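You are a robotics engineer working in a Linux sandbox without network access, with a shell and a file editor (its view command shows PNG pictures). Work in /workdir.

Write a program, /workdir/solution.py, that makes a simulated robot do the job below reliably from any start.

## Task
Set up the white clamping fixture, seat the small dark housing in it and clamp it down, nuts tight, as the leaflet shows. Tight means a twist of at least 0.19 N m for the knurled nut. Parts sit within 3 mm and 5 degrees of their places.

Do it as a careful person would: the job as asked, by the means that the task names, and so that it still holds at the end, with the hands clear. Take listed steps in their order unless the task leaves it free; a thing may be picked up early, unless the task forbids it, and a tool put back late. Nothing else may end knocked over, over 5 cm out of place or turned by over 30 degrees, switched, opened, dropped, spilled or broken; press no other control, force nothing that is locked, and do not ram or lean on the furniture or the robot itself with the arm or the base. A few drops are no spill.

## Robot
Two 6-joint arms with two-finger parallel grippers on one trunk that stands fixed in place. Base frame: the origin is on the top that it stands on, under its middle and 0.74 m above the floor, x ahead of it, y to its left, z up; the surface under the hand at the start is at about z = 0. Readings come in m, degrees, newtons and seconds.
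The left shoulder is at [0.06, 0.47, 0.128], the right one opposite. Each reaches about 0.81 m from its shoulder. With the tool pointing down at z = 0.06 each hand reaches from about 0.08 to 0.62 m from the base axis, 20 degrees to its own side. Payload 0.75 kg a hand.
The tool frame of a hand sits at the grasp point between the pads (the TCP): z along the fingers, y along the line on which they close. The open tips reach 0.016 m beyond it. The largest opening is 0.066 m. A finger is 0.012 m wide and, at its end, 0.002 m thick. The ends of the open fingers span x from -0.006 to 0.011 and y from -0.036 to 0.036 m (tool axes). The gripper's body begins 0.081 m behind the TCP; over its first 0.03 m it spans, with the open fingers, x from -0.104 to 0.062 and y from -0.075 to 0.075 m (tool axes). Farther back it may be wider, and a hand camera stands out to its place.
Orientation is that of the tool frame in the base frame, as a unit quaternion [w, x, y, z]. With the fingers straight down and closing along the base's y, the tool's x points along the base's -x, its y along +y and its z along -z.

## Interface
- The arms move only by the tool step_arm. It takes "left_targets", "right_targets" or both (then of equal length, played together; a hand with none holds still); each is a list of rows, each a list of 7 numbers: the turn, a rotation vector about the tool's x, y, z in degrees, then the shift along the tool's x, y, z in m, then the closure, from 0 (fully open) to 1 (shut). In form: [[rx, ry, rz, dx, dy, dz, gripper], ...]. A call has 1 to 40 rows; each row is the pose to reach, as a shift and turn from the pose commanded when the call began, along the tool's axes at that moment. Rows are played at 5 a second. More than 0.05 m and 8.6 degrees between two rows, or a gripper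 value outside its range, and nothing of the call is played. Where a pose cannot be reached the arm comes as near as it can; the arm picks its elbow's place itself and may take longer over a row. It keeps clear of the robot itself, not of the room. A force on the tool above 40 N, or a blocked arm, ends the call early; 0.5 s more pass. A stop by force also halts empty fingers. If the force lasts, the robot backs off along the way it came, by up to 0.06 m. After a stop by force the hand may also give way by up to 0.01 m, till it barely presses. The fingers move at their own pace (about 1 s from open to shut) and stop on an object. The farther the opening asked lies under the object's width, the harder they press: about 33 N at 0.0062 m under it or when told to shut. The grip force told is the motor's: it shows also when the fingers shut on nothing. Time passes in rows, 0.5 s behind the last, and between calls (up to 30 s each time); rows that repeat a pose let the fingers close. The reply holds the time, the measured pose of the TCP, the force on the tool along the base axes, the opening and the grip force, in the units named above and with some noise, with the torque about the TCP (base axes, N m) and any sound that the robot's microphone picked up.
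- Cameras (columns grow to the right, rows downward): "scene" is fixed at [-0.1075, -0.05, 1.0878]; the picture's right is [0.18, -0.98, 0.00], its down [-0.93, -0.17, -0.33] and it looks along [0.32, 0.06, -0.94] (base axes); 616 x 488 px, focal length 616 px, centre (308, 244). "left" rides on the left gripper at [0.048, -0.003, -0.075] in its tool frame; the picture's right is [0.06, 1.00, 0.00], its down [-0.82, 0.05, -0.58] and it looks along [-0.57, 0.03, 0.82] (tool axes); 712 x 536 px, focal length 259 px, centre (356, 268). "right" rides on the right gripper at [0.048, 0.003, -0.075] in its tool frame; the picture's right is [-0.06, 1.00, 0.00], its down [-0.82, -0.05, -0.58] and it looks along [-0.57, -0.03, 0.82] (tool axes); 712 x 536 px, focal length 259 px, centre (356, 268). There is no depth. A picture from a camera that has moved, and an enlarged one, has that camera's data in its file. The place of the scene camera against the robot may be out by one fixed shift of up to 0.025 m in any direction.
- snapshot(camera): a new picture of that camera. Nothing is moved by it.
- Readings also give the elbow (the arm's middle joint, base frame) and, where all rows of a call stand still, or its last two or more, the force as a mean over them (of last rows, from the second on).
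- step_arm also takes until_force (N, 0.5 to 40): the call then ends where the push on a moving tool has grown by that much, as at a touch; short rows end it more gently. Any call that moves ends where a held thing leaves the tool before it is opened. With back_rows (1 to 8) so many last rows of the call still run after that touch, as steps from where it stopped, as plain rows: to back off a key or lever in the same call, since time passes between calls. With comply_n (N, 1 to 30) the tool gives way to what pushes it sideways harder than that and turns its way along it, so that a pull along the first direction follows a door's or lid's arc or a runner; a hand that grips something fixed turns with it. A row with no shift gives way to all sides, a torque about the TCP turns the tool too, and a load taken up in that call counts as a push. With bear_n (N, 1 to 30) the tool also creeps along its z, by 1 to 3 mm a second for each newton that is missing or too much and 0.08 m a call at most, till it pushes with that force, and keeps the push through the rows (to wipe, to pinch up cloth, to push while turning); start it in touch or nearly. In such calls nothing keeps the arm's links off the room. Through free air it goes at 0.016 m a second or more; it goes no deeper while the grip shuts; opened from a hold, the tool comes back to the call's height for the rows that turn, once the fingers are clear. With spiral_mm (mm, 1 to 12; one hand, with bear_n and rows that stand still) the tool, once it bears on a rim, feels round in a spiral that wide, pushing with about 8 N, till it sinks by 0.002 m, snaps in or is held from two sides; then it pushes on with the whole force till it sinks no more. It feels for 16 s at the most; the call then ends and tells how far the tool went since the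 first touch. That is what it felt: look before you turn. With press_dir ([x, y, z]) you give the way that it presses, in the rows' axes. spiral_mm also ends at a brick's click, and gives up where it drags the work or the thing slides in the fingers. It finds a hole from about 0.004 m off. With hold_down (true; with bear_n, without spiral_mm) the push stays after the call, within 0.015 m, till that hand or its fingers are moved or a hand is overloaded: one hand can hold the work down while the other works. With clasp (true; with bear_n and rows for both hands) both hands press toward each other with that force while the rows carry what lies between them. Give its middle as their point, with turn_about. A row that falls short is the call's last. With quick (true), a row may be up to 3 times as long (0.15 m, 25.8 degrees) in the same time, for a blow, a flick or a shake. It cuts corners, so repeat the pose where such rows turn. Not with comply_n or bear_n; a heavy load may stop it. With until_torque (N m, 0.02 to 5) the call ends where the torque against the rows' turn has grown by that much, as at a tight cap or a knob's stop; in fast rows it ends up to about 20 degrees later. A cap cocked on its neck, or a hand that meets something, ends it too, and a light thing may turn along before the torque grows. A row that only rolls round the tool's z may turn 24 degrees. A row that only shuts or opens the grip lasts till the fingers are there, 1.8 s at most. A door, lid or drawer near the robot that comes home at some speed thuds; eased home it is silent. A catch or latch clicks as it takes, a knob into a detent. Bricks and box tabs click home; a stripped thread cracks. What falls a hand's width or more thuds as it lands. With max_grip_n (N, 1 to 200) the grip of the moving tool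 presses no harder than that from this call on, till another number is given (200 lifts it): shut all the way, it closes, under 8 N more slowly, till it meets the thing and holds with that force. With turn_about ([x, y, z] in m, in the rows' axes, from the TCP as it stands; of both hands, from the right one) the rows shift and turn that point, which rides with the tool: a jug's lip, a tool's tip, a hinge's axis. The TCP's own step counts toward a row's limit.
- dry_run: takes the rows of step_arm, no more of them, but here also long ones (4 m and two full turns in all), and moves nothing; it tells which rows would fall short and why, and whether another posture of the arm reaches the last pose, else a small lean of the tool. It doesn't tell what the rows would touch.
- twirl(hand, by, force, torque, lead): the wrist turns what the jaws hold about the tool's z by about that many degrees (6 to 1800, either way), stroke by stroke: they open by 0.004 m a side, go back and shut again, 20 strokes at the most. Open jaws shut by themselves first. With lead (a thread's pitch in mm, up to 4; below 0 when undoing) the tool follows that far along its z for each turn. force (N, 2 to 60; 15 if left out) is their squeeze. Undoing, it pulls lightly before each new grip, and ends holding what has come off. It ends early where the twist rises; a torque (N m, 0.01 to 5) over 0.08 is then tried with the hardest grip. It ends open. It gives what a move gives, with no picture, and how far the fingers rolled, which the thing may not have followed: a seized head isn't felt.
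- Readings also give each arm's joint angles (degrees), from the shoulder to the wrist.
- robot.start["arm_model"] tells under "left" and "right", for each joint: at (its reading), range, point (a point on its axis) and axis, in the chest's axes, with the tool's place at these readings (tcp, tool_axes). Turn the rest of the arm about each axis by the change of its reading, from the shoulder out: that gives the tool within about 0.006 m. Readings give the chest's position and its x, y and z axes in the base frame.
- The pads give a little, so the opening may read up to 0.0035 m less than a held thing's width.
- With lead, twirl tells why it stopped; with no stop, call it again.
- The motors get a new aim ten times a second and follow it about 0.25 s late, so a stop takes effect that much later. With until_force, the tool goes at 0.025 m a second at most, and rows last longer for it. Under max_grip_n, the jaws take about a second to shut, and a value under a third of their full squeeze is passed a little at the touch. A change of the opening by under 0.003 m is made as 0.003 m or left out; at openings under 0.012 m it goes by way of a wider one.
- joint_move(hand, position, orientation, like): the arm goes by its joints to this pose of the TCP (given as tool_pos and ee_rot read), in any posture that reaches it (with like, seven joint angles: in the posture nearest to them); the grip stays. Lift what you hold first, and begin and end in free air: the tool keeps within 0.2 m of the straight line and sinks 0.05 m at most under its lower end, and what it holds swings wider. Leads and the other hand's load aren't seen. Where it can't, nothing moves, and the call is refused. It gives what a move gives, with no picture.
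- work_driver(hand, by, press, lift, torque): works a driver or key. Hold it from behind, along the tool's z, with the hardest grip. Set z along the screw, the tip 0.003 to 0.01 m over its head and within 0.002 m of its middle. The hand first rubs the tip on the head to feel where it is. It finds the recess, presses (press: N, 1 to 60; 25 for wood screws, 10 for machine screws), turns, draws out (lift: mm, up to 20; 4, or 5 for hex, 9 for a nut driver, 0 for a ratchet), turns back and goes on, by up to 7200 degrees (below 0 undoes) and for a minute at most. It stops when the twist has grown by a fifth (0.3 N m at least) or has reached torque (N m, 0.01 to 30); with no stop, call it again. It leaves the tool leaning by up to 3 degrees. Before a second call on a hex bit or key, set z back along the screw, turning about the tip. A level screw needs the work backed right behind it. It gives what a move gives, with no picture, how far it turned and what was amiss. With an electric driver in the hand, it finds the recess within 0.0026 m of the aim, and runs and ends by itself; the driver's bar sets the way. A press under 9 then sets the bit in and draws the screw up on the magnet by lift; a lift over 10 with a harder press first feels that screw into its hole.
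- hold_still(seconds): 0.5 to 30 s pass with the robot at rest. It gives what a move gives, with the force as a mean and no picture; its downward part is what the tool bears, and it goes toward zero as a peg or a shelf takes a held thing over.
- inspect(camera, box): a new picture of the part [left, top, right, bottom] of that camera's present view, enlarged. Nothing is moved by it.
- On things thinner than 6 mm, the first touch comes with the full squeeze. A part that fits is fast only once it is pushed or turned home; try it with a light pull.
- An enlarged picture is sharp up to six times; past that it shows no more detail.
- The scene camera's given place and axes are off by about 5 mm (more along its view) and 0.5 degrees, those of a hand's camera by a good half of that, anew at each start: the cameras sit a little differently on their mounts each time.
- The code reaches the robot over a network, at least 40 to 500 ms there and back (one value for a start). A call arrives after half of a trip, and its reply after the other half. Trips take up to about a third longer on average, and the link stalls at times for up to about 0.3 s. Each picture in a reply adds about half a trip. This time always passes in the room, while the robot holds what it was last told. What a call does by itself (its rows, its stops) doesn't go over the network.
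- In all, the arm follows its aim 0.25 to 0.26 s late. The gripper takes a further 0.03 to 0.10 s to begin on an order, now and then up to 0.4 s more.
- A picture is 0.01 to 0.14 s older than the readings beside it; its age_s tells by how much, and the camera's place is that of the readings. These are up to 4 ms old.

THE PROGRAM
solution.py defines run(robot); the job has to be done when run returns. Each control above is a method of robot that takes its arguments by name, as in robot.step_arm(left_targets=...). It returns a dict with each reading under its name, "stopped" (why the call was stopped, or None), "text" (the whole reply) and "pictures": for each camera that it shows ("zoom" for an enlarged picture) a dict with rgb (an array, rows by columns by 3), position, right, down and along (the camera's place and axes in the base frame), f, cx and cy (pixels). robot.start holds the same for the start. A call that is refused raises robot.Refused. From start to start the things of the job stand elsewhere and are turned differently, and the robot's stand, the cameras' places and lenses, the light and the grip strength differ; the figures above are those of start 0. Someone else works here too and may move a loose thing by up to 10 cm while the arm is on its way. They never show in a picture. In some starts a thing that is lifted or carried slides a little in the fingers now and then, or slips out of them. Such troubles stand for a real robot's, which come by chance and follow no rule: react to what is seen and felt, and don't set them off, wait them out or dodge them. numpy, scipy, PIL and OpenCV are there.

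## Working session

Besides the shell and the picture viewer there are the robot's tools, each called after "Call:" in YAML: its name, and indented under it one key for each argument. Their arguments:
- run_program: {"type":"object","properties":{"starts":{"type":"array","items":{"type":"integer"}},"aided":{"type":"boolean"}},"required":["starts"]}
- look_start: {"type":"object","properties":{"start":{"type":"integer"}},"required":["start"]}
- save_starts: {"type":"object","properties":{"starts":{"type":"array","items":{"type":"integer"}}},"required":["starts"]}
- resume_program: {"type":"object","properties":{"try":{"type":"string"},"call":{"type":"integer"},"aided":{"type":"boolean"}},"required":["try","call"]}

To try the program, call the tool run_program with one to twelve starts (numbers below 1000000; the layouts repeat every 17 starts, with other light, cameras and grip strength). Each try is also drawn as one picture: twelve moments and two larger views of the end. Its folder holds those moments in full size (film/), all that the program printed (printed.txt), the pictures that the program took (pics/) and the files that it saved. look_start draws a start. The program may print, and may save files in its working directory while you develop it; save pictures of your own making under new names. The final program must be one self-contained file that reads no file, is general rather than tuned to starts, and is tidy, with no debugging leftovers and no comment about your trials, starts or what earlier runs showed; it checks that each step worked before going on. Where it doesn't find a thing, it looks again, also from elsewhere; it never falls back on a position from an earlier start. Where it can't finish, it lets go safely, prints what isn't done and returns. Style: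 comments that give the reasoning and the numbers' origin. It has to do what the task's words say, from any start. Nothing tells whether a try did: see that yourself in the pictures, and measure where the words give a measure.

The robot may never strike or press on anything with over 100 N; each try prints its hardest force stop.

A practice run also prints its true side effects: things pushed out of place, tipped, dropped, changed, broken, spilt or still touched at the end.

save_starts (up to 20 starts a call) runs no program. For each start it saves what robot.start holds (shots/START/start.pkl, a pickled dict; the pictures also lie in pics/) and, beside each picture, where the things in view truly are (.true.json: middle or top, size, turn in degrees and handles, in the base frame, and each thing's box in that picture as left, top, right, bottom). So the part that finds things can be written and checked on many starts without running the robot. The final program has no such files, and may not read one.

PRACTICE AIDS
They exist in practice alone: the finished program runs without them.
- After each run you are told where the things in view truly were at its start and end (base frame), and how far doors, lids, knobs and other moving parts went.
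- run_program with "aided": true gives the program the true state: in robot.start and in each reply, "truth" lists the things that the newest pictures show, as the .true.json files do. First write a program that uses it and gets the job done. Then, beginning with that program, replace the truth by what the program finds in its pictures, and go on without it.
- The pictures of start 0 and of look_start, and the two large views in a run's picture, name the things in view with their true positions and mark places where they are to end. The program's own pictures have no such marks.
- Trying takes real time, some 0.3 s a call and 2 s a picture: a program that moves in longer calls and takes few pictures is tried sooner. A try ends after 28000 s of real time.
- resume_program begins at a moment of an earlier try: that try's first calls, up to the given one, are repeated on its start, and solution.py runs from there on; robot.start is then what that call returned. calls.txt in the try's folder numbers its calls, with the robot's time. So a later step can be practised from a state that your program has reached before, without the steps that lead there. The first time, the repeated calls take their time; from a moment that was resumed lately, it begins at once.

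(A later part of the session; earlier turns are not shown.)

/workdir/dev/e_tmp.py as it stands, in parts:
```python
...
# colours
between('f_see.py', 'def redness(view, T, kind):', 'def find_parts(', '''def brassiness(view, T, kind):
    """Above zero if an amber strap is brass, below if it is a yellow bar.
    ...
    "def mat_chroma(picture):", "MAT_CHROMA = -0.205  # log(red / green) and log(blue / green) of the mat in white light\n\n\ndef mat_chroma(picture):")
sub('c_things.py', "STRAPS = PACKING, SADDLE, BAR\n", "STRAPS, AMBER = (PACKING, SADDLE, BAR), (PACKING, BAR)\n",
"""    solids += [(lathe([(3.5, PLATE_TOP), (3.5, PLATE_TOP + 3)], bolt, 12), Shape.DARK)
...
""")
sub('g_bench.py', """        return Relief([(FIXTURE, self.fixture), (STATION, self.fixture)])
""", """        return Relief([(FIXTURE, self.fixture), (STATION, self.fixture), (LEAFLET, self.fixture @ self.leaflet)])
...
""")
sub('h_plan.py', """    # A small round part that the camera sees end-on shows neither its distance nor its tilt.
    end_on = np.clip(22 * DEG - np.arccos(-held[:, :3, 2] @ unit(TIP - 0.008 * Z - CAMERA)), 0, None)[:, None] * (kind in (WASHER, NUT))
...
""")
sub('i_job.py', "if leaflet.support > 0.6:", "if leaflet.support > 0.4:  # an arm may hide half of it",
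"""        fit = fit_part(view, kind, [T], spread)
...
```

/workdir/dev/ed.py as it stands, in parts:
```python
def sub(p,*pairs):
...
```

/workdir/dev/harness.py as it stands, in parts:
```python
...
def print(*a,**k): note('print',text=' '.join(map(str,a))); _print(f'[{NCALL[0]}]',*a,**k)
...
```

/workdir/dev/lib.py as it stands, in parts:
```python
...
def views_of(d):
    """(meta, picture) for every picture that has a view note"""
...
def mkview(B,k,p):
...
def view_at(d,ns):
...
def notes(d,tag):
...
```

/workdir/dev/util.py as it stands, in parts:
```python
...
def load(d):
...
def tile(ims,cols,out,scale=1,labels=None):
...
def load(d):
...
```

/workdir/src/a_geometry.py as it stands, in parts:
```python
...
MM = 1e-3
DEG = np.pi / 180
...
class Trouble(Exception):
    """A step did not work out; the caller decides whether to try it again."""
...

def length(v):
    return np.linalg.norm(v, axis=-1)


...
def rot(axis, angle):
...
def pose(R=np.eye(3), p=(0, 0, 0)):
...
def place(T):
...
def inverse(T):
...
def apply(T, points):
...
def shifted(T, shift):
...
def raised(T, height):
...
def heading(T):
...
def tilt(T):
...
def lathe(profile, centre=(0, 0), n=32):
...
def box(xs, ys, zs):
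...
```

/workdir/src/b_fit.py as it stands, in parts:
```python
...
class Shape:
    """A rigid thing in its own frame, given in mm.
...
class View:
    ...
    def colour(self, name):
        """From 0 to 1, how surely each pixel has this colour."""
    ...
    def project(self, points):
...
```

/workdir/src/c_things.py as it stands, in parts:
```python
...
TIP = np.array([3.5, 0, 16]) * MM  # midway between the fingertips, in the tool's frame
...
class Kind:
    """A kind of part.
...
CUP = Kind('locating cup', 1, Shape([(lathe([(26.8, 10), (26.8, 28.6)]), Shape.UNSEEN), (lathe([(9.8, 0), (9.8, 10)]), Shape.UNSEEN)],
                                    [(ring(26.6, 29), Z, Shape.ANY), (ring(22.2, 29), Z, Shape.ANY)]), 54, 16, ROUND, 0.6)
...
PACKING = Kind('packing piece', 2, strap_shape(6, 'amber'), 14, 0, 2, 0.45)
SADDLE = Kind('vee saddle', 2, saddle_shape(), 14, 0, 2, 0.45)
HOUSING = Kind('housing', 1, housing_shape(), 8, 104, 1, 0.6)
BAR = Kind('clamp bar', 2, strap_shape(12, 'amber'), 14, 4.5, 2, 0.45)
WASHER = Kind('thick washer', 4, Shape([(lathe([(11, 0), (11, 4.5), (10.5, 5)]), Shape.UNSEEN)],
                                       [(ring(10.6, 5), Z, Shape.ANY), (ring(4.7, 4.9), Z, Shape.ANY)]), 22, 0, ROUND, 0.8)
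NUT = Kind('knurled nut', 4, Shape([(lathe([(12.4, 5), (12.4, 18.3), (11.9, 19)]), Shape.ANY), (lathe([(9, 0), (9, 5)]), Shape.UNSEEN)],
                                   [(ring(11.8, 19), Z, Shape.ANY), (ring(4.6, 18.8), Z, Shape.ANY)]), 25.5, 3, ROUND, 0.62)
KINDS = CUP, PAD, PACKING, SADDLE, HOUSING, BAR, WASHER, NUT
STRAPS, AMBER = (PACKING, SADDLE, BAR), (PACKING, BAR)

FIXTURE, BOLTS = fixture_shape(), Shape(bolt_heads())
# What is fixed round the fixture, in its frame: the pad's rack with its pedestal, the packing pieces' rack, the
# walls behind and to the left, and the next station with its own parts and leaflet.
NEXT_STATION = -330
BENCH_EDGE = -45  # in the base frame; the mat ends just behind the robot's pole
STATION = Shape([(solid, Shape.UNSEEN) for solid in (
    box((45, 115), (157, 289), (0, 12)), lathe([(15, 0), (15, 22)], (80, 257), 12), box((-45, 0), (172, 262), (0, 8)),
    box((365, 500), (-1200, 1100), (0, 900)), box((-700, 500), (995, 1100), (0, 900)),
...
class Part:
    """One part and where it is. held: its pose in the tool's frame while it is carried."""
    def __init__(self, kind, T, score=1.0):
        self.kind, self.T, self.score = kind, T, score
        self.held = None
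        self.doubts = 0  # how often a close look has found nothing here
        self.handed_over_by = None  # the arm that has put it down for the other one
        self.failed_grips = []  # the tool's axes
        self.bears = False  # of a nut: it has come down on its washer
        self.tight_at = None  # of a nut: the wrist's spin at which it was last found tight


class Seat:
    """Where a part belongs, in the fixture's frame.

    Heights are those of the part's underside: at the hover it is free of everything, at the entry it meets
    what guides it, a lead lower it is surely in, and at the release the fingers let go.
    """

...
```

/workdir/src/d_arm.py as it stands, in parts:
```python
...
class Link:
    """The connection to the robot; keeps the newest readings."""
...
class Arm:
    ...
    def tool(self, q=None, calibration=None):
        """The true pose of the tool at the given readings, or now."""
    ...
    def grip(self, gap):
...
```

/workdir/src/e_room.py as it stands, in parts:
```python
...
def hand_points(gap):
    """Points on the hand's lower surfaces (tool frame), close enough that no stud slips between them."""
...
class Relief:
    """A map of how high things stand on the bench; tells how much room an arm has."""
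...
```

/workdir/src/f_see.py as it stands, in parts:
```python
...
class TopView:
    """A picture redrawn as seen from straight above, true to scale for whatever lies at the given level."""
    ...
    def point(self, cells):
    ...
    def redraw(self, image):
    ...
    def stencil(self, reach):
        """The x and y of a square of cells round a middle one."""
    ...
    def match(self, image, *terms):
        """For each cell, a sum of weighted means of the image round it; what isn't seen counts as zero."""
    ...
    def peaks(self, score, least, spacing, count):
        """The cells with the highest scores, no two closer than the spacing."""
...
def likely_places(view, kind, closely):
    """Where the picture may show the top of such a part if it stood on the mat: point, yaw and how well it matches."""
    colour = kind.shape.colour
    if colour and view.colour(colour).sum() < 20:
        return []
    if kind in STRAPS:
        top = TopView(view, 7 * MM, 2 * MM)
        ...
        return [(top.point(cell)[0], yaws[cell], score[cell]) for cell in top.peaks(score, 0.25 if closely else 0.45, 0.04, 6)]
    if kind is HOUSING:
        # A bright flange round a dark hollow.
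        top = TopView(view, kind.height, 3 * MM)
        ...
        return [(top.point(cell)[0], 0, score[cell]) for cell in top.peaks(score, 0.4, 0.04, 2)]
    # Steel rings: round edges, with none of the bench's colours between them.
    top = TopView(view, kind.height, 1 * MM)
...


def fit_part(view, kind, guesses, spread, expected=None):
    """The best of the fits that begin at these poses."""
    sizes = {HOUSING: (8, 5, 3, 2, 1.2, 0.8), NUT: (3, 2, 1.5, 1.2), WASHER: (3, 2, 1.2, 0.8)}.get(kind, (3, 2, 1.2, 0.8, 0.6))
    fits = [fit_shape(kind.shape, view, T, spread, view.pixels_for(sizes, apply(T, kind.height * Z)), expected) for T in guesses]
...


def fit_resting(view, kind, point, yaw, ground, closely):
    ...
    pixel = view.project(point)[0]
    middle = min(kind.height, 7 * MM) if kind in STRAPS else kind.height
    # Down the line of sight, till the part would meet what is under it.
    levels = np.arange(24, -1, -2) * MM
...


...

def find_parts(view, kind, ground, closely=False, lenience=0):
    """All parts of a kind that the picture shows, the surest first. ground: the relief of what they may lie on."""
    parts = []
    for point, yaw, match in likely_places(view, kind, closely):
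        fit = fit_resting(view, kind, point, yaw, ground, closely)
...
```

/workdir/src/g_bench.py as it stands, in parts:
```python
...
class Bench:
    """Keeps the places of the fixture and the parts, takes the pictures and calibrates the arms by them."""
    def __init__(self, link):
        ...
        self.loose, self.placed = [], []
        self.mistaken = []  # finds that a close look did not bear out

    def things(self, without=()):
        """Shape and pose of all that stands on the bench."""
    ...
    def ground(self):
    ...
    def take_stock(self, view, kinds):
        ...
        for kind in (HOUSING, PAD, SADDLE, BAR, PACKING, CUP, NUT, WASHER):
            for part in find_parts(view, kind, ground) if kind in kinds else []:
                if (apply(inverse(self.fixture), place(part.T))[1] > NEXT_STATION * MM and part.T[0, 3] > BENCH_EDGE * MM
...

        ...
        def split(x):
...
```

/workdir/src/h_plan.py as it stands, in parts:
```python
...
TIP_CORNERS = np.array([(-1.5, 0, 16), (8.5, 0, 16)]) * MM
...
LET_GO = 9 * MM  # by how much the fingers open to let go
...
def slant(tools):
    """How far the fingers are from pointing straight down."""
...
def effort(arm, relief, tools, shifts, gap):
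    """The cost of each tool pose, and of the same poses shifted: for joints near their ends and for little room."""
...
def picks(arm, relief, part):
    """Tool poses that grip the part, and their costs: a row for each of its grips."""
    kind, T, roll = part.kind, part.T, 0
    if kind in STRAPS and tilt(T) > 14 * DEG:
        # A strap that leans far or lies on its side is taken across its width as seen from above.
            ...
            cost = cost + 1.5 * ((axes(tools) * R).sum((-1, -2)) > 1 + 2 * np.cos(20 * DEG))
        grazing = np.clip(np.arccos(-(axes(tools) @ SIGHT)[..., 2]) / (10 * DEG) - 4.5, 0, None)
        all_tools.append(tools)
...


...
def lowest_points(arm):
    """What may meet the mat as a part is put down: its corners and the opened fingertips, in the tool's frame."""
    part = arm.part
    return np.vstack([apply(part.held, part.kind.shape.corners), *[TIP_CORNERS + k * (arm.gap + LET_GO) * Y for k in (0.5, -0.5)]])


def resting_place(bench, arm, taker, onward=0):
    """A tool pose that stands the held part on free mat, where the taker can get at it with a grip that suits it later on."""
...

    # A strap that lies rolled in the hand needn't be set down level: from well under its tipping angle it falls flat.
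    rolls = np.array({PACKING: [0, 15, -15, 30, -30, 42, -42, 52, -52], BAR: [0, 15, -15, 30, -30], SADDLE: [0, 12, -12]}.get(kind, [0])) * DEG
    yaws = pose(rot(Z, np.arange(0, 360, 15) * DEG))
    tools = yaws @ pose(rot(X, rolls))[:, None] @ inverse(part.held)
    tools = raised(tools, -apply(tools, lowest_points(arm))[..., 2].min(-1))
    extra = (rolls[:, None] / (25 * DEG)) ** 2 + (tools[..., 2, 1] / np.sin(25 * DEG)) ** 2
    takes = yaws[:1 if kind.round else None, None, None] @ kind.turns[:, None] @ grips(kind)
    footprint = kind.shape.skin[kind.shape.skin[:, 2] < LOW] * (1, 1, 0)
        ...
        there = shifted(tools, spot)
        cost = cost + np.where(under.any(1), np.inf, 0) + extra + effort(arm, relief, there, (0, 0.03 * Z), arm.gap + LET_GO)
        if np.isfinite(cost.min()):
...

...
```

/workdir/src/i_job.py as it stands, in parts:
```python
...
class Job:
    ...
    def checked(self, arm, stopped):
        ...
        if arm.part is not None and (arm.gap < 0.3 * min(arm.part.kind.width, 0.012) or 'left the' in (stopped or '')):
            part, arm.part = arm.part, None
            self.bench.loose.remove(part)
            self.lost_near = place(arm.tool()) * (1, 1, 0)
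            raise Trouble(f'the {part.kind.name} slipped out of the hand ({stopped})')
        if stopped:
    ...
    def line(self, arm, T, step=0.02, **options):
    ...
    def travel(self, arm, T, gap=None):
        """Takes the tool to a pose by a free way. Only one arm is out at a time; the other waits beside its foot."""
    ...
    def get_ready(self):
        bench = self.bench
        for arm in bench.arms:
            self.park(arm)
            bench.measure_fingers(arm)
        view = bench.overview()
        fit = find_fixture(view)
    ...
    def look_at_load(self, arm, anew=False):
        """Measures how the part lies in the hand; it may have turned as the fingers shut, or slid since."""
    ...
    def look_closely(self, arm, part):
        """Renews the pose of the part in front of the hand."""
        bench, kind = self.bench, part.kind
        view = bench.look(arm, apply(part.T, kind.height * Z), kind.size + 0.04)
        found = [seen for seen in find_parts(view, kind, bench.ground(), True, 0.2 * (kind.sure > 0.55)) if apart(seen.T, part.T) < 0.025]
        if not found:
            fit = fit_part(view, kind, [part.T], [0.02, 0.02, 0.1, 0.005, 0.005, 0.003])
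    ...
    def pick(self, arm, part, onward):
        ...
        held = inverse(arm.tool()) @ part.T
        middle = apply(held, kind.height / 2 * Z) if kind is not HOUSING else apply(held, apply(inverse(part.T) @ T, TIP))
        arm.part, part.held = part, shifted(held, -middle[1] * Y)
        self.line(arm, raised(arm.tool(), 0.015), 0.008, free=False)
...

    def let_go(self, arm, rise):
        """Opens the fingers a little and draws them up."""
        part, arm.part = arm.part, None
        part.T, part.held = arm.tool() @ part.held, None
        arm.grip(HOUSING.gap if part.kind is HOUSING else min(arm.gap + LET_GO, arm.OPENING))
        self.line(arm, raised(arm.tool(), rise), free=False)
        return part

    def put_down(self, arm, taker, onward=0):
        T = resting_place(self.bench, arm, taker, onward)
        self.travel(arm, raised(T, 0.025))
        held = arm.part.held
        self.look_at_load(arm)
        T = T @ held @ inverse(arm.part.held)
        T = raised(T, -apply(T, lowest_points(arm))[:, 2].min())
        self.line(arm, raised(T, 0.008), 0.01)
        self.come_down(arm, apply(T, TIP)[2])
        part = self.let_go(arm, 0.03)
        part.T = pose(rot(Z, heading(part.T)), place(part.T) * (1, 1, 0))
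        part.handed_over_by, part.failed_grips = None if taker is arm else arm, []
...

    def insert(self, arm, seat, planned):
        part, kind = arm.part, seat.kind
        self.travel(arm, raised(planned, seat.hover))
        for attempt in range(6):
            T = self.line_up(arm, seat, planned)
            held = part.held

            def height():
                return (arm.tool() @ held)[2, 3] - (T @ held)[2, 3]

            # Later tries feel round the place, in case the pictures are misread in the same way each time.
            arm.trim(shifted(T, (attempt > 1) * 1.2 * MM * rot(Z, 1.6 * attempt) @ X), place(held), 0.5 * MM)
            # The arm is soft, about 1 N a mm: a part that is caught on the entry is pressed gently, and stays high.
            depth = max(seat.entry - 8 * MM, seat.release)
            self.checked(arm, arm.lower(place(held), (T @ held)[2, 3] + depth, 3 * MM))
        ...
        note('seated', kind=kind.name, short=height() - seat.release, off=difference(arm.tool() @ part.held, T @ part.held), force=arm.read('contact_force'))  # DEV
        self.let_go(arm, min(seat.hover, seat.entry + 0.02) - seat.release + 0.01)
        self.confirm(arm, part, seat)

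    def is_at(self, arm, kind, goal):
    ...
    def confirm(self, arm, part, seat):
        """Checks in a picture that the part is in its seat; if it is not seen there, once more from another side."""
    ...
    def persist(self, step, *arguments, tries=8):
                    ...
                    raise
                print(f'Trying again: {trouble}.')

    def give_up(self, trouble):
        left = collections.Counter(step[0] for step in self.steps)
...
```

```bash
cd /workdir/dev; cat > t60.py <<'EOF'
from lib import *
import re
for run in ['012_start13','021_start11','023_start17','023_start21','023_start23','023_start32']:
    L=load(run); n=0; last=None; pend=[]
    for name,k,r in L:
        if 'n' in r: n=r['n']
        if 'left_tool_pos' in r and name=='step_arm': prev,last=last,(k,r)
        if name=='note:print' and 'slipped' in k['text']:
            side='left' if 'left_targets' in last[0] else 'right'
            kind=k['text'].split('the ')[1].split(' slipped')[0]
            print(run,n,kind,side,'pos',np.round(last[1][side+'_tool_pos'],3),'from',np.round(prev[1][side+'_tool_pos'],3),'rows',len(last[0][side+'_targets']),last[1]['stopped'] and last[1]['stopped'][:20], [ (kk,v) for kk,v in last[1].items() if 'sound' in kk])
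            pend.append([kind,n,np.array(last[1][side+'_tool_pos'])])
        if r.get('truth') and r['pictures']:
            for p in pend[:]:
                ts=[t for t in r['truth'] if p[0].split()[-1] in t['name'] and length((np.array(t['centre'])-p[2])[:2])<0.12]
                if ts and n>p[1]+2:
                    for t in ts: print('    ',n,{a:b for a,b in t.items() if a not in('box',)})
                    pend.remove(p)
EOF
python t60.py 2>&1 | cut -c1-260
```

```text
012_start13 62 locating cup left pos [0.158 0.234 0.046] from [0.158 0.234 0.03 ] rows 6 stopped in row 6 (le []
     67 {'name': 'locating cup', 'centre': [0.135, 0.226, 0.015], 'size': [0.054, 0.054, 0.029], 'yaw': -99.0, 'tilt': 0, 'foot_top_z': [0.0, 0.029]}
021_start11 250 vee saddle left pos [0.243 0.119 0.091] from [0.354 0.012 0.248] rows 14 stopped in row 9 (le []
     256 {'name': 'vee saddle', 'centre': [0.259, 0.12, 0.012], 'size': [0.014, 0.078, 0.024], 'yaw': -118.0, 'tilt': 0, 'foot_top_z': [0.0, 0.024]}
023_start17 809 knurled nut left pos [0.21  0.066 0.087] from [0.089 0.034 0.048] rows 11 stopped in row 6 (le []
     814 {'name': 'knurled nut', 'centre': [0.142, 0.06, 0.012], 'size': [0.026, 0.026, 0.019], 'yaw': 18.0, 'tilt': 90, 'foot_top_z': [-0.005, 0.029]}
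023_start21 386 clamp bar left pos [0.279 0.528 0.28 ] from [0.301 0.142 0.236] rows 17 None []
023_start23 122 packing piece right pos [ 0.119 -0.3    0.157] from [ 0.091 -0.323  0.051] rows 24 stopped in row 5 (ri []
023_start23 245 vee saddle right pos [ 0.48  -0.347  0.042] from [0.287 0.2   0.053] rows 32 stopped in row 30 (r []
     250 {'name': 'vee saddle', 'centre': [0.499, -0.333, 0.012], 'size': [0.014, 0.078, 0.024], 'yaw': 135.0, 'tilt': 0, 'foot_top_z': [0.0, 0.024]}
023_start23 419 clamp bar right pos [ 0.461 -0.318  0.05 ] from [ 0.461 -0.318  0.036] rows 3 stopped in row 3 (ri []
     424 {'name': 'clamp bar', 'centre': [0.461, -0.304, 0.007], 'size': [0.014, 0.078, 0.012], 'yaw': -103.0, 'tilt': 90, 'foot_top_z': [0.0, 0.014]}
023_start23 472 clamp bar right pos [ 0.278 -0.521  0.28 ] from [ 0.465 -0.305  0.139] rows 14 None []
023_start32 151 packing piece left pos [0.29  0.214 0.029] from [0.29  0.214 0.015] rows 7 stopped in row 6 (le []
     156 {'name': 'brass packing piece', 'centre': [0.293, 0.221, 0.003], 'size': [0.014, 0.078, 0.006], 'yaw': -66.0, 'tilt': 0, 'foot_top_z': [0.0, 0.006]}
```

```bash
cd /workdir/dev; cat ed.py; cat pics.py | head -30; python show.py 023_start17 805 850 print found pick checkpoint | cut -c1-200 | head -40; python - <<'EOF'
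from lib import *
L,st,V=views_of('023_start17')
for k,p in V:
    if p['n']>809: print(p['n'],k['side'],np.round(place(k['T']),2),round(p['f']),[ (t['centre'],t['tilt']) for t in p.get('truth') or [] if 'nut' in t['name'] and t['tilt']>30])
EOF
```

```text
def sub(p,*pairs):
    p='/workdir/src/'+p if '/' not in p else p
    s=open(p).read()
    for a,b in zip(pairs[::2],pairs[1::2]):
        assert s.count(a)==1,(p,a,s.count(a)); s=s.replace(a,b)
    open(p,'w').write(s)
def between(p,a,b,new):
    p='/workdir/src/'+p if '/' not in p else p
    s=open(p).read(); assert s.count(a)==1,(a,s.count(a)); i=s.index(a); j=len(s) if b is None else s.index(b,i); open(p,'w').write(s[:i]+new+s[j:])
from lib import *
# pics.py run cols scale n n n ... : the pictures of these calls
d=sys.argv[1]; ns=list(map(int,sys.argv[4:])); L=load(d); P={r['n']:list(r['pictures'].values())[0] for n,k,r in L if r.get('n') in ns and r['pictures']}
ns=[n for n in ns if n in P]; tile([img(P[n]) for n in ns],int(sys.argv[2]),'/workdir/tmp/a.png',float(sys.argv[3]),ns)
809 print Trying again: the knurled nut slipped out of the hand (stopped in row 6 (left hand): the held thing left the tool; the commanded pose is now the measured one).
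814 found knurled nut (241,-71,20) tilt 0 sup 0.49 match 0.46
814 found knurled nut (347,-387,20) tilt 0 sup 0.53 match 0.44
815 found knurled nut (238,-71,19) tilt 0 sup 0.47 match 0.49
816 found knurled nut (237,-72,19) tilt 0 sup 0.47 match 0.52
818 found knurled nut (238,-71,19) tilt 0 sup 0.57 match 0.59
818 found knurled nut (347,-388,19) tilt 0 sup 0.50 match 0.42
819 found knurled nut (237,-71,19) tilt 0 sup 0.47 match 0.50
819 found knurled nut (347,-388,19) tilt 0 sup 0.46 match 0.42
820 found knurled nut (237,-71,19) tilt 0 sup 0.45 match 0.48
823 found knurled nut (258,-40,19) tilt 0 sup 0.53 match 0.40
823 found knurled nut (382,88,22) tilt 0 sup 0.32 match 0.34
825 found knurled nut (257,-38,19) tilt 0 sup 0.60 match 0.41
825 found knurled nut (366,-40,20) tilt 0 sup 0.60 match 0.40
825 found knurled nut (383,95,22) tilt 0 sup 0.40 match 0.35
827 found knurled nut (385,90,12) tilt 0 sup 0.40 match 0.34
830 found knurled nut (257,-57,19) tilt 0 sup 0.43 match 0.52
830 found knurled nut (390,76,12) tilt 0 sup 0.31 match 0.41
832 found knurled nut (256,-60,19) tilt 0 sup 0.33 match 0.44
835 found knurled nut (271,-35,19) tilt 0 sup 0.40 match 0.43
835 found knurled nut (403,98,22) tilt 0 sup 0.42 match 0.34
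838 found knurled nut (378,-56,19) tilt 0 sup 0.33 match 0.41
840 found knurled nut (378,-58,19) tilt 0 sup 0.41 match 0.42
850 found knurled nut (244,-370,19) tilt 0 sup 0.56 match 0.47
850 found knurled nut (353,-371,19) tilt 0 sup 0.50 match 0.38
814 scene [-0.41 -0.67  0.54] 844 [([0.142, 0.06, 0.012], 90)]
815 scene [-0.41 -0.67  0.54] 1057 [([0.142, 0.06, 0.012], 90)]
816 scene [-0.41 -0.67  0.54] 1272 [([0.142, 0.06, 0.012], 90)]
817 scene [-0.41 -0.67  0.54] 1486 [([0.142, 0.06, 0.012], 90)]
818 scene [-0.41 -0.67  0.54] 1060 [([0.142, 0.06, 0.012], 90)]
819 scene [-0.41 -0.67  0.54] 1271 [([0.142, 0.06, 0.012], 90)]
820 scene [-0.41 -0.67  0.54] 1486 [([0.142, 0.06, 0.012], 90)]
821 scene [-0.41 -0.67  0.54] 1700 [([0.142, 0.06, 0.012], 90)]
823 left [0.19 0.1  0.28] 259 [([0.142, 0.06, 0.012], 90)]
825 left [0.19 0.14 0.28] 259 [([0.142, 0.06, 0.012], 90)]
827 left [0.1  0.12 0.29] 259 [([0.142, 0.06, 0.012], 90)]
830 right [ 0.19 -0.14  0.28] 259 [([0.142, 0.06, 0.012], 90)]
832 right [ 0.17 -0.2   0.27] 259 [([0.142, 0.06, 0.012], 90)]
835 left [0.38 0.14 0.28] 259 [([0.142, 0.06, 0.012], 90)]
838 right [ 0.38 -0.12  0.28] 259 [([0.142, 0.06, 0.012], 90)]
840 right [ 0.38 -0.14  0.28] 259 [([0.142, 0.06, 0.012], 90)]
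843 left [0.05 0.28 0.29] 259 [([0.142, 0.06, 0.012], 90)]
845 left [0.16 0.33 0.28] 259 [([0.142, 0.06, 0.012], 90)]
847 left [0.39 0.31 0.28] 259 [([0.142, 0.06, 0.012], 90)]
850 right [ 0.05 -0.28  0.29] 259 [([0.142, 0.06, 0.012], 90)]
852 right [ 0.17 -0.32  0.28] 259 [([0.142, 0.06, 0.012], 90)]
855 left [0.16 0.49 0.28] 259 [([0.142, 0.06, 0.012], 90)]
858 right [ 0.38 -0.36  0.28] 259 [([0.142, 0.06, 0.012], 90)]
860 right [ 0.38 -0.37  0.28] 259 [([0.142, 0.06, 0.012], 90)]
863 left [0.38 0.5  0.28] 259 [([0.142, 0.06, 0.012], 90)]
866 right [ 0.16 -0.48  0.28] 259 [([0.142, 0.06, 0.012], 90)]
868 right [ 0.38 -0.49  0.28] 259 [([0.142, 0.06, 0.012], 90)]
870 right [ 0.25 -0.07  0.16] 1014 [([0.142, 0.06, 0.012], 90)]
876 scene [-0.41 -0.67  0.54] 844 [([0.142, 0.06, 0.012], 90)]
877 scene [-0.41 -0.67  0.54] 1057 [([0.142, 0.06, 0.012], 90)]
878 scene [-0.41 -0.67  0.54] 1272 [([0.142, 0.06, 0.012], 90)]
879 scene [-0.41 -0.67  0.54] 1486 [([0.142, 0.06, 0.012], 90)]
880 scene [-0.41 -0.67  0.54] 1060 [([0.142, 0.06, 0.012], 90)]
881 scene [-0.41 -0.67  0.54] 1271 [([0.142, 0.06, 0.012], 90)]
882 scene [-0.41 -0.67  0.54] 1486 [([0.142, 0.06, 0.012], 90)]
883 scene [-0.41 -0.67  0.54] 1700 [([0.142, 0.06, 0.012], 90)]
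885 left [0.1  0.12 0.29] 259 [([0.142, 0.06, 0.012], 90)]
888 right [ 0.17 -0.2   0.27] 259 [([0.142, 0.06, 0.012], 90)]
890 right [ 0.43 -0.14  0.28] 259 [([0.142, 0.06, 0.012], 90)]
892 right [ 0.4  -0.4   0.28] 259 [([0.142, 0.06, 0.012], 90)]
895 left [0.17 0.38 0.28] 259 [([0.142, 0.06, 0.012], 90)]
898 right [ 0.17 -0.38  0.28] 259 [([0.142, 0.06, 0.012], 90)]
901 left [0.19 0.14 0.28] 259 [([0.142, 0.06, 0.012], 90)]
904 right [ 0.18 -0.14  0.28] 259 [([0.142, 0.06, 0.012], 90)]
907 left [0.16 0.49 0.28] 259 [([0.142, 0.06, 0.012], 90)]
910 right [ 0.16 -0.49  0.28] 259 [([0.142, 0.06, 0.012], 90)]
913 left [0.38 0.36 0.28] 259 [([0.142, 0.06, 0.012], 90)]
916 right [ 0.38 -0.36  0.28] 259 [([0.142, 0.06, 0.012], 90)]
919 left [0.38 0.14 0.28] 259 [([0.142, 0.06, 0.012], 90)]
922 right [ 0.37 -0.14  0.28] 259 [([0.142, 0.06, 0.012], 90)]
925 left [0.38 0.5  0.28] 259 [([0.142, 0.06, 0.012], 90)]
928 right [ 0.38 -0.5   0.28] 259 [([0.142, 0.06, 0.012], 90)]
931 left [0.05 0.28 0.29] 259 [([0.142, 0.06, 0.012], 90)]
934 right [ 0.05 -0.28  0.29] 259 [([0.142, 0.06, 0.012], 90)]
936 right [ 0.34 -0.33  0.16] 1014 [([0.142, 0.06, 0.012], 90)]
942 scene [-0.41 -0.67  0.54] 844 [([0.142, 0.06, 0.012], 90)]
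943 scene [-0.41 -0.67  0.54] 1057 [([0.142, 0.06, 0.012], 90)]
944 scene [-0.41 -0.67  0.54] 1272 [([0.142, 0.06, 0.012], 90)]
945 scene [-0.41 -0.67  0.54] 1486 [([0.142, 0.06, 0.012], 90)]
946 scene [-0.41 -0.67  0.54] 1060 [([0.142, 0.06, 0.012], 90)]
947 scene [-0.41 -0.67  0.54] 1271 [([0.142, 0.06, 0.012], 90)]
948 scene [-0.41 -0.67  0.54] 1486 [([0.142, 0.06, 0.012], 90)]
949 scene [-0.41 -0.67  0.54] 1700 [([0.142, 0.06, 0.012], 90)]
951 left [0.1  0.12 0.29] 259 [([0.142, 0.06, 0.012], 90)]
954 right [ 0.17 -0.2   0.27] 259 [([0.142, 0.06, 0.012], 90)]
956 right [ 0.43 -0.14  0.28] 259 [([0.142, 0.06, 0.012], 90)]
958 right [ 0.4  -0.4   0.28] 259 [([0.142, 0.06, 0.012], 90)]
961 left [0.17 0.38 0.28] 259 [([0.142, 0.06, 0.012], 90)]
964 right [ 0.17 -0.38  0.28] 259 [([0.142, 0.06, 0.012], 90)]
967 left [0.19 0.14 0.28] 259 [([0.142, 0.06, 0.012], 90)]
970 right [ 0.18 -0.14  0.28] 259 [([0.142, 0.06, 0.012], 90)]
973 left [0.16 0.49 0.28] 259 [([0.142, 0.06, 0.012], 90)]
976 right [ 0.16 -0.49  0.28] 259 [([0.142, 0.06, 0.012], 90)]
979 left [0.38 0.36 0.28] 259 [([0.142, 0.06, 0.012], 90)]
982 right [ 0.38 -0.36  0.28] 259 [([0.142, 0.06, 0.012], 90)]
985 left [0.37 0.14 0.28] 259 [([0.142, 0.06, 0.012], 90)]
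988 right [ 0.38 -0.14  0.28] 259 [([0.142, 0.06, 0.012], 90)]
991 left [0.38 0.5  0.28] 259 [([0.142, 0.06, 0.012], 90)]
994 right [ 0.38 -0.5   0.28] 259 [([0.142, 0.06, 0.012], 90)]
997 left [0.05 0.28 0.29] 259 [([0.142, 0.06, 0.012], 90)]
1000 right [ 0.05 -0.28  0.29] 259 [([0.142, 0.06, 0.012], 90)]
1002 right [ 0.25 -0.07  0.16] 1003 [([0.142, 0.06, 0.012], 90)]
1008 scene [-0.41 -0.67  0.54] 844 [([0.142, 0.06, 0.012], 90)]
1009 scene [-0.41 -0.67  0.54] 1057 [([0.142, 0.06, 0.012], 90)]
1010 scene [-0.41 -0.67  0.54] 1272 [([0.142, 0.06, 0.012], 90)]
1011 scene [-0.41 -0.67  0.54] 1486 [([0.142, 0.06, 0.012], 90)]
1012 scene [-0.41 -0.67  0.54] 1060 [([0.142, 0.06, 0.012], 90)]
1013 scene [-0.41 -0.67  0.54] 1271 [([0.142, 0.06, 0.012], 90)]
1014 scene [-0.41 -0.67  0.54] 1486 [([0.142, 0.06, 0.012], 90)]
1015 scene [-0.41 -0.67  0.54] 1700 [([0.142, 0.06, 0.012], 90)]
1017 right [ 0.26 -0.1   0.16] 1014 [([0.142, 0.06, 0.012], 90)]
1018 right [ 0.26 -0.1   0.16] 259 [([0.142, 0.06, 0.012], 90)]
```

```bash
cd /workdir/dev; python - <<'EOF'
from lib import *
ims=[]
for v,k,tr in view_at('023_start17',[815,819,823,825,827,830,845,885]):
    p=v.project(np.array([0.142,0.06,0.012]))[0][0].astype(int); h=int(0.05*v.f/v.project(np.array([0.142,0.06,0.012]))[1][0])
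    c=cv2.getRectSubPix(v.rgb,(2*h,2*h),(float(p[0]),float(p[1]))); ims.append(cv2.resize(c,(300,300),interpolation=cv2.INTER_CUBIC))
tile(ims,4,'/workdir/tmp/a.png',1.0,list(range(8)))
EOF
```

```text
(no output)
```

View /workdir/tmp/a.png

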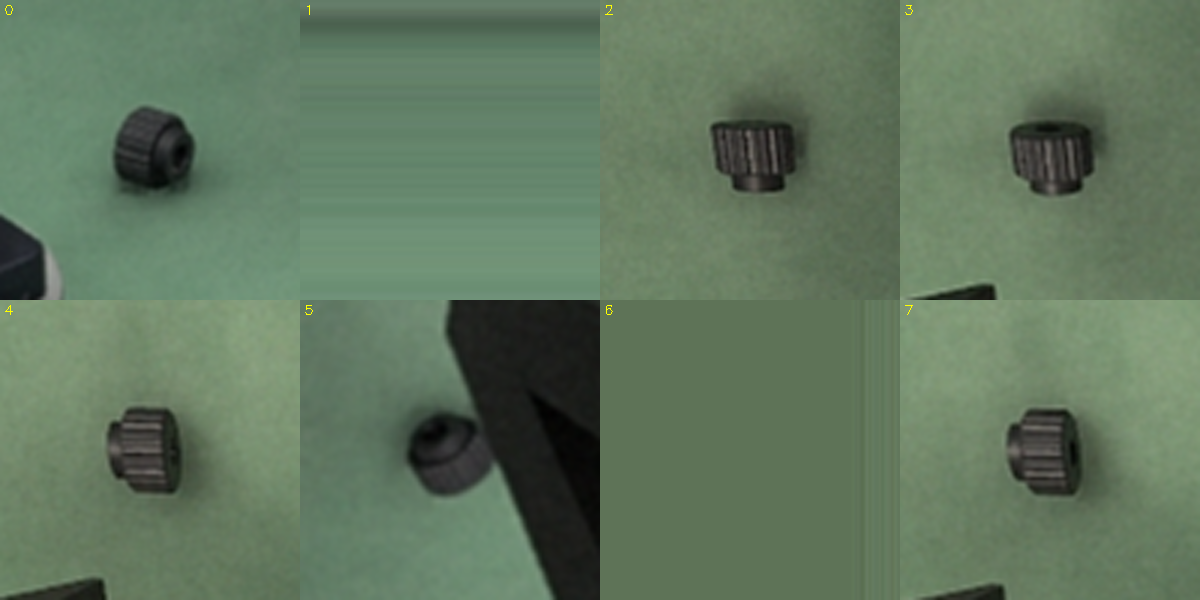

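```bash
cd /workdir/dev; cp -r ../src ../old/src_024pre; cat > e70.py <<'EOF'
from ed import *
sub('a_geometry.py','def length(v):','''class Slip(Trouble):
    """The part has fallen out of the hand."""


def length(v):''')
sub('c_things.py','''STRAPS, AMBER = (PACKING, SADDLE, BAR), (PACKING, BAR)
''','''STRAPS, AMBER = (PACKING, SADDLE, BAR), (PACKING, BAR)

# A nut or a saddle that has fallen on its side is gripped like a kind of its own: the nut by its knurl, the saddle
# across its horns. These kinds' x points to the part's top, and their z goes through its axis at the height given.
LYING_NUT = Kind('nut on its side', 0, Shape([(lathe(profile)[:, ::-1] + (0, 0, 12.4), Shape.ANY) for profile in (
    [(12.4, -7), (12.4, 6.3), (11.9, 7)], [(8, -12), (8, -7)])]), 25.5, 6, 2, 0.75)
LYING_SADDLE = Kind('saddle on its side', 0, Shape([(box((-15, 9), (-39, 39), (0, 14)), Shape.UNSEEN)]), 42, 2, 2, 1)
LYING = {NUT: (LYING_NUT, 12 * MM), SADDLE: (LYING_SADDLE, 15 * MM)}
''',
'''        self.tight_at = None  # of a nut: the wrist's spin at which it was last found tight
''','''        self.tight_at = None  # of a nut: the wrist's spin at which it was last found tight

    def stance(self):
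        """The kind as which it is to be gripped, and that kind's pose."""
        if self.kind not in LYING or tilt(self.T) < 60 * DEG:
            return self.kind, self.T
        kind, height = LYING[self.kind]
        return kind, pose(rot(Z, np.arctan2(self.T[1, 2], self.T[0, 2])), apply(self.T, height * Z) - kind.height / 2 * Z)
''')
sub('f_see.py','''    # Steel rings:''','''    if kind is LYING_NUT:
        # A spot on the mat.
        top = TopView(view, kind.height / 2, 2 * MM)
        radius = np.hypot(*top.stencil(0.025))
        score = top.match(top.redraw(1 - view.colour('mat')), (1, radius < 0.009), (-0.7, (radius > 0.019) & (radius < 0.025)))
        return [(top.point(cell)[0], 0, score[cell]) for cell in top.peaks(score, 0.45, 0.02, 8)]
    # Steel rings:''',
'''    middle = min(kind.height, 7 * MM) if kind in STRAPS else kind.height
''','''    middle = min(kind.height, 7 * MM) if kind in STRAPS else kind.height / 2 if kind is LYING_NUT else kind.height
''',
'''    if kind is HOUSING:
        T = fit_part(''','''    if kind in (HOUSING, LYING_NUT):
        T = fit_part(''',
'''NUT: (3, 2, 1.5, 1.2), WASHER''','''NUT: (3, 2, 1.5, 1.2), LYING_NUT: (3, 2, 1.5, 1), WASHER''',
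'''def find_parts(view, kind, ground, closely=False, lenience=0):
    """All parts of a kind that the picture shows, the surest first. ground: the relief of what they may lie on."""
    parts = []
''','''def find_parts(view, kind, ground, upset, closely=False):
    """All parts of a kind that the picture shows, the surest first.

    ground: the relief of what they may lie on. upset: they may have toppled. closely: one is expected right here.
    """
    parts, lenience = [], 0.2 * (closely and kind in (CUP, HOUSING, WASHER, NUT))
    if kind is NUT and upset:
        lying = pose(rot(Y, np.pi / 2), (-LYING[NUT][1], 0, LYING_NUT.height / 2))
        parts = [Part(NUT, part.T @ lying, part.score) for part in find_parts(view, LYING_NUT, ground, upset, closely)]
''')
sub('g_bench.py','find_parts(view, kind, ground) if','find_parts(view, kind, ground, self.upset) if',
'''        self.mistaken = []  # finds that a close look did not bear out
''','''        self.mistaken = []  # finds that a close look did not bear out
        self.upset = False  # something has gone wrong, so a part may have toppled
''')
sub('h_plan.py','''    kind, T, roll = part.kind, part.T, 0
''','''    (kind, T), roll = part.stance(), 0
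''',
'''        grazing = np.clip(''','''        if kind is not part.kind:
            # The hand leans over the toppled part's top, so that it can stand it up by leaning the other way.
            upright = inverse(part.T) @ tools
            cost = cost + np.where(apply(upright, hand_points(kind.gap))[..., 2].min(-1) < 3 * MM, np.inf, (slant(upright) / (25 * DEG)) ** 2)
        grazing = np.clip(''',
'''    """What may meet the mat as a part is put down: its corners and the opened fingertips, in the tool's frame."""
    part = arm.part
    return np.vstack([apply(part.held, part.kind.shape.corners), *[TIP_CORNERS + k * (arm.gap + LET_GO) * Y for k in (0.5, -0.5)]])
''','''    """What may meet the mat as a part is put down, in the tool's frame: its corners, the opened fingertips and,
    with 5 mm to spare, the ends of the fingers' rail."""
    tips = [TIP_CORNERS + side * (arm.gap + LET_GO) / 2 * Y for side in (1, -1)]
    return np.vstack([apply(arm.part.held, arm.part.kind.shape.corners), *tips, box((-20, 33), (-80, 80), [-70]) * MM])
''',
'''BAR: [0, 15, -15, 30, -30], SADDLE: [0, 12, -12]}.get(kind, [0])) * DEG
''','''BAR: [0, 15, -15, 30, -30, 39, -39],
                      SADDLE: [0, 12, -12]}.get(kind, [0])) * DEG
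''',
'''    extra = (rolls[:, None] / (25 * DEG)) ** 2 + (tools[..., 2, 1] / np.sin(25 * DEG)) ** 2
''','''    drop = apply(tools @ part.held, kind.shape.corners)[..., 2].min(-1)
    extra = (rolls[:, None] / (25 * DEG)) ** 2 + (tools[..., 2, 1] / np.sin(25 * DEG)) ** 2 + (drop / 0.012) ** 2
''',
'''effort(arm, relief, there, (0, 0.03 * Z), arm.gap + LET_GO)''','''effort(arm, relief, there, (0, 0.03 * Z, -0.03 * there[..., :3, 2]), arm.gap + LET_GO)''')
sub('i_job.py','''            part, arm.part = arm.part, None
            self.bench.loose.remove(part)
            self.lost_near = place(arm.tool()) * (1, 1, 0)
            raise Trouble(f'the''','''            part, arm.part = arm.part, None
            self.bench.loose.remove(part)
            self.lost_near = place(arm.tool()) * (1, 1, 0)
            raise Slip(f'the''',
'''find_parts(view, kind, bench.ground(), True, 0.2 * (kind.sure > 0.55)) if''','''find_parts(view, kind, bench.ground(), bench.upset, True) if''',
'''        bench, kind = self.bench, part.kind
        for attempt in range(3):
            tools, cost = picks(arm, Relief(bench.things(without=[part])), part)
''','''        bench = self.bench
        for attempt in range(3):
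            kind = part.stance()[0]
            tools, cost = picks(arm, Relief(bench.things(without=[part])), part)
''',
'''        middle = apply(held, kind.height / 2 * Z) if kind is not HOUSING else apply(held, apply(inverse(part.T) @ T, TIP))
''','''        middle = apply(held, part.kind.height / 2 * Z if kind is not HOUSING else apply(inverse(part.T) @ T, TIP))
''',
'''    def let_go(self, arm, rise):
        """Opens the fingers a little and draws them up."""
        part, arm.part = arm.part, None
        part.T, part.held = arm.tool() @ part.held, None
        arm.grip(HOUSING.gap if part.kind is HOUSING else min(arm.gap + LET_GO, arm.OPENING))
        self.line(arm, raised(arm.tool(), rise), free=False)
        return part
''','''    def let_go(self, arm, part, away):
        """Opens the fingers a little and shifts them away."""
        arm.part, part.T, part.held = None, arm.tool() @ part.held, None
        arm.grip(HOUSING.gap if part.kind is HOUSING else min(arm.gap + LET_GO, arm.OPENING))
        self.line(arm, shifted(arm.tool(), away), free=False)
''',
'''        T = resting_place(self.bench, arm, taker, onward)
        self.travel(arm, raised(T, 0.025))
        held = arm.part.held
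        self.look_at_load(arm)
        T = T @ held @ inverse(arm.part.held)
''','''        part, T = arm.part, resting_place(self.bench, arm, taker, onward)
        self.travel(arm, raised(T, 0.025))
        held = part.held
        self.look_at_load(arm)
        T = T @ held @ inverse(part.held)
''',
'''        part = self.let_go(arm, 0.03)
''','''        self.let_go(arm, part, -0.03 * T[:3, 2])  # along the fingers: one of them may be under the part
''',
'''    def insert(self, arm, seat, planned):
        part, kind = arm.part, seat.kind
        self.travel(arm, raised(planned, seat.hover))
        for attempt''','''    def feed_in(self, arm, seat, planned):
        """Takes the part from the hover down to where it is let go."""
        part, kind = arm.part, seat.kind
        for attempt''',
'''        self.let_go(arm, min(seat.hover, seat.entry + 0.02) - seat.release + 0.01)
        self.confirm(arm, part, seat)
''','''
    def insert(self, arm, seat, planned):
        part = arm.part
        self.travel(arm, raised(planned, seat.hover))
        try:
            self.feed_in(arm, seat, planned)
        except Slip:
            # It may well have fallen into its seat.
            self.bench.loose.append(part)
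            self.lost_near = None
        clear = planned[2, 3] + min(seat.hover, seat.entry + 0.02) + 0.01
        self.let_go(arm, part, max(clear - arm.tool()[2, 3], 0.005) * Z)
        self.confirm(arm, part, seat)
''',
'''                print(f'Trying again: {trouble}.')
''','''                print(f'Trying again: {trouble}.')
                self.bench.upset = True
''')
EOF
python e70.py; sed -n 1,30p ../src/a_geometry.py; grep -n "find_parts" *.py | head
python - <<'EOF'
import sys; sys.path.insert(0,'/workdir/dev')
from lib import *
L,st,V=views_of('023_start17'); B=Bench(Link(types.SimpleNamespace(start=st)))
F=[k for n,k in notes('023_start17','stock')][0]['fixture']; B.fixture=F; g=B.ground()
rec=[]
import lib
lib.note=lambda t,**k: rec.append(k) if t=='found' else None
for k,p in V:
    if 814<=p['n']<=890 or p['n']<45 and p['n']>30:
        v=mkview(B,k,p); rec.clear(); t=time.time()
        find_parts(v,LYING_NUT,g,True)
        print(p['n'],k['side'],f'{time.time()-t:.1f}s',' | '.join(f"{np.round(place(r['T'])/MM).astype(int)} y{heading(r['T'])/DEG:.0f} s{r['support']:.2f} m{r['match']:.2f}" for r in rec if r['support']>0.55))
EOF
```

```text
import collections
import functools
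import itertools

import cv2
import numpy as np
from scipy.optimize import least_squares
from scipy.spatial import ConvexHull

MM = 1e-3
DEG = np.pi / 180
X, Y, Z = np.eye(3)


class Trouble(Exception):
    """A step did not work out; the caller decides whether to try it again."""


# ---------------------------------------------------------------- geometry
# Poses are 4 x 4 matrices. These helpers also take whole stacks of them.

class Slip(Trouble):
    """The part has fallen out of the hand."""


def length(v):
    return np.linalg.norm(v, axis=-1)


def unit(v):
e5.py:26:sub('f_see.py',"def find_parts(view, kind, ground, closely=False):","def find_parts(view, kind, ground, closely=False, lenience=0):",
e5.py:39:        found = [seen for seen in find_parts(view, kind, bench.ground(), True, 0.2 * (kind.sure > 0.55)) if apart(seen.T, part.T) < 0.025]
e70.py:41:'''def find_parts(view, kind, ground, closely=False, lenience=0):
e70.py:44:''','''def find_parts(view, kind, ground, upset, closely=False):
e70.py:52:        parts = [Part(NUT, part.T @ lying, part.score) for part in find_parts(view, LYING_NUT, ground, upset, closely)]
e70.py:54:sub('g_bench.py','find_parts(view, kind, ground) if','find_parts(view, kind, ground, self.upset) if',
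e70.py:91:'''find_parts(view, kind, bench.ground(), True, 0.2 * (kind.sure > 0.55)) if''','''find_parts(view, kind, bench.ground(), bench.upset, True) if''',
e_tmp.py:11:between('f_see.py', 'def redness(view, T, kind):', 'def find_parts(', '''def brassiness(view, T, kind):
32 right 1.1s [ 178 -293    0] y-141 s0.69 m0.96 | [ 172 -375    0] y75 s0.91 m0.89 | [ 426 -308    0] y39 s0.62 m0.89 | [ 460 -350    0] y-139 s0.67 m0.88 | [411 -60   0] y-120 s0.60 m0.87 | [ 196 -410    0] y87 s0.76 m0.82 | [ 429 -612    0] y79 s0.57 m0.81
34 scene 1.1s [122  -5   0] y54 s0.60 m0.99 | [ 177 -293    0] y-154 s0.86 m0.99
35 scene 1.2s [ 177 -292    0] y-141 s0.89 m0.98
36 scene 1.4s 
37 scene 1.4s [191 611   1] y-158 s0.56 m0.78 | [81 26  0] y-129 s0.56 m0.76
38 scene 1.3s [ 177 -292    0] y-142 s0.89 m0.98 | [  94 -163    0] y-74 s0.56 m0.89
39 scene 1.4s [ 177 -292    0] y-141 s0.76 m0.98 | [  93 -161    1] y122 s0.58 m0.88
40 scene 1.4s 
41 scene 1.4s 
43 left 1.4s [185 229   0] y2 s0.68 m0.90 | [81 24  0] y83 s0.76 m0.90 | [ 82 261   0] y177 s0.68 m0.89 | [ 648 -355    0] y-179 s0.92 m0.89 | [169 133   0] y-141 s0.56 m0.87
814 scene 1.3s [144  60   0] y-84 s0.95 m0.95
815 scene 1.3s [143  62   0] y108 s0.86 m0.93
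816 scene 1.3s [143  62   0] y109 s0.89 m0.91 | [502 149   0] y-42 s0.58 m0.79
817 scene 1.4s [144  62   0] y107 s0.88 m0.91
818 scene 1.4s [537 231   0] y-160 s0.70 m0.70
819 scene 1.4s 
820 scene 1.4s [143  62   0] y108 s0.88 m0.91
821 scene 1.4s 
823 left 1.3s [143  61   0] y15 s0.84 m0.98 | [ 638 -614    1] y-80 s0.62 m0.84 | [ 205 -607    1] y99 s0.92 m0.80 | [ 294 -556    0] y140 s0.80 m0.78 | [510 167   0] y70 s0.61 m0.78 | [ 612 -613    0] y140 s0.75 m0.78
825 left 1.3s [142  58   0] y-142 s0.62 m0.98 | [ 637 -610    0] y121 s0.58 m0.88 | [ 202 -608    2] y79 s0.92 m0.82 | [ 597 -612    0] y80 s0.57 m0.75 | [ 551 -612    0] y100 s0.75 m0.75 | [ 578 -611    1] y-21 s0.70 m0.74
827 left 1.4s [142  58   0] y32 s0.81 m0.98 | [245 -79  19] y-160 s0.56 m0.80 | [ 290 -179   20] y-179 s0.70 m0.77 | [611  14  17] y-93 s0.57 m0.75 | [651 245   0] y-122 s0.56 m0.74
830 right 1.2s [143  60   0] y-77 s1.00 m0.98 | [649 320   0] y-83 s0.67 m0.85 | [511 175   1] y18 s0.62 m0.79
832 right 1.4s 
835 left 1.3s [ 653 -327    0] y80 s0.60 m0.79
838 right 1.3s 
840 right 1.3s [424  -2  12] y-179 s0.58 m0.84
843 left 1.3s [584  15  27] y-57 s0.74 m0.76 | [650 222   1] y100 s0.79 m0.71
845 left 1.3s [279  98   8] y90 s0.58 m0.84 | [502  69   1] y-60 s0.61 m0.72
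847 left 1.3s [517 154   0] y159 s0.71 m0.64
850 right 1.2s [ 390 -553    0] y180 s0.63 m0.80 | [ 443 -199   18] y102 s0.57 m0.76
852 right 1.2s [ 376 -548    0] y-156 s0.70 m0.80 | [ 380 -611    0] y1 s0.59 m0.80 | [ 546 -160    1] y-61 s0.62 m0.78 | [ 430 -612    1] y160 s0.67 m0.72 | [ 296 -544    0] y-160 s0.80 m0.71 | [ 279 -501    0] y-3 s0.67 m0.70
855 left 1.3s 
858 right 1.3s 
860 right 1.3s [ 373 -512    0] y89 s0.64 m0.81 | [377 -69  18] y-100 s0.58 m0.74
863 left 1.3s [541 116   0] y82 s0.70 m0.80 | [510 139   0] y-177 s0.65 m0.65 | [522 211   0] y163 s0.59 m0.61 | [541 174   1] y59 s0.79 m0.59 | [538 137   0] y35 s0.60 m0.55 | [534 194   1] y60 s0.65 m0.55
866 right 1.3s [ 192 -602    0] y-46 s0.69 m0.80 | [ 376 -540    0] y-85 s0.83 m0.71 | [ 280 -510    0] y-94 s0.58 m0.71
868 right 1.3s [ 372 -506    0] y89 s0.71 m0.73
870 right 1.3s 
876 scene 1.2s [143  62   0] y106 s0.92 m0.94 | [ 601 -220   25] y40 s0.57 m0.72
877 scene 1.2s [143  62   0] y107 s0.89 m0.92
878 scene 1.2s [143  62   0] y110 s0.86 m0.91
879 scene 1.3s [144  62   0] y107 s0.85 m0.91 | [ 36 -15   0] y-64 s0.56 m0.74
880 scene 1.2s 
881 scene 1.1s 
882 scene 1.1s [143  62   0] y109 s0.82 m0.91
883 scene 1.0s 
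885 left 1.0s [142  58   0] y31 s0.78 m0.98 | [248 -79  20] y161 s0.61 m0.79 | [ 289 -183   20] y-22 s0.79 m0.78 | [588  18  29] y-94 s0.70 m0.75 | [650 244   1] y-123 s0.62 m0.74
888 right 1.1s 
890 right 1.1s [651 429   0] y162 s0.68 m0.80
```

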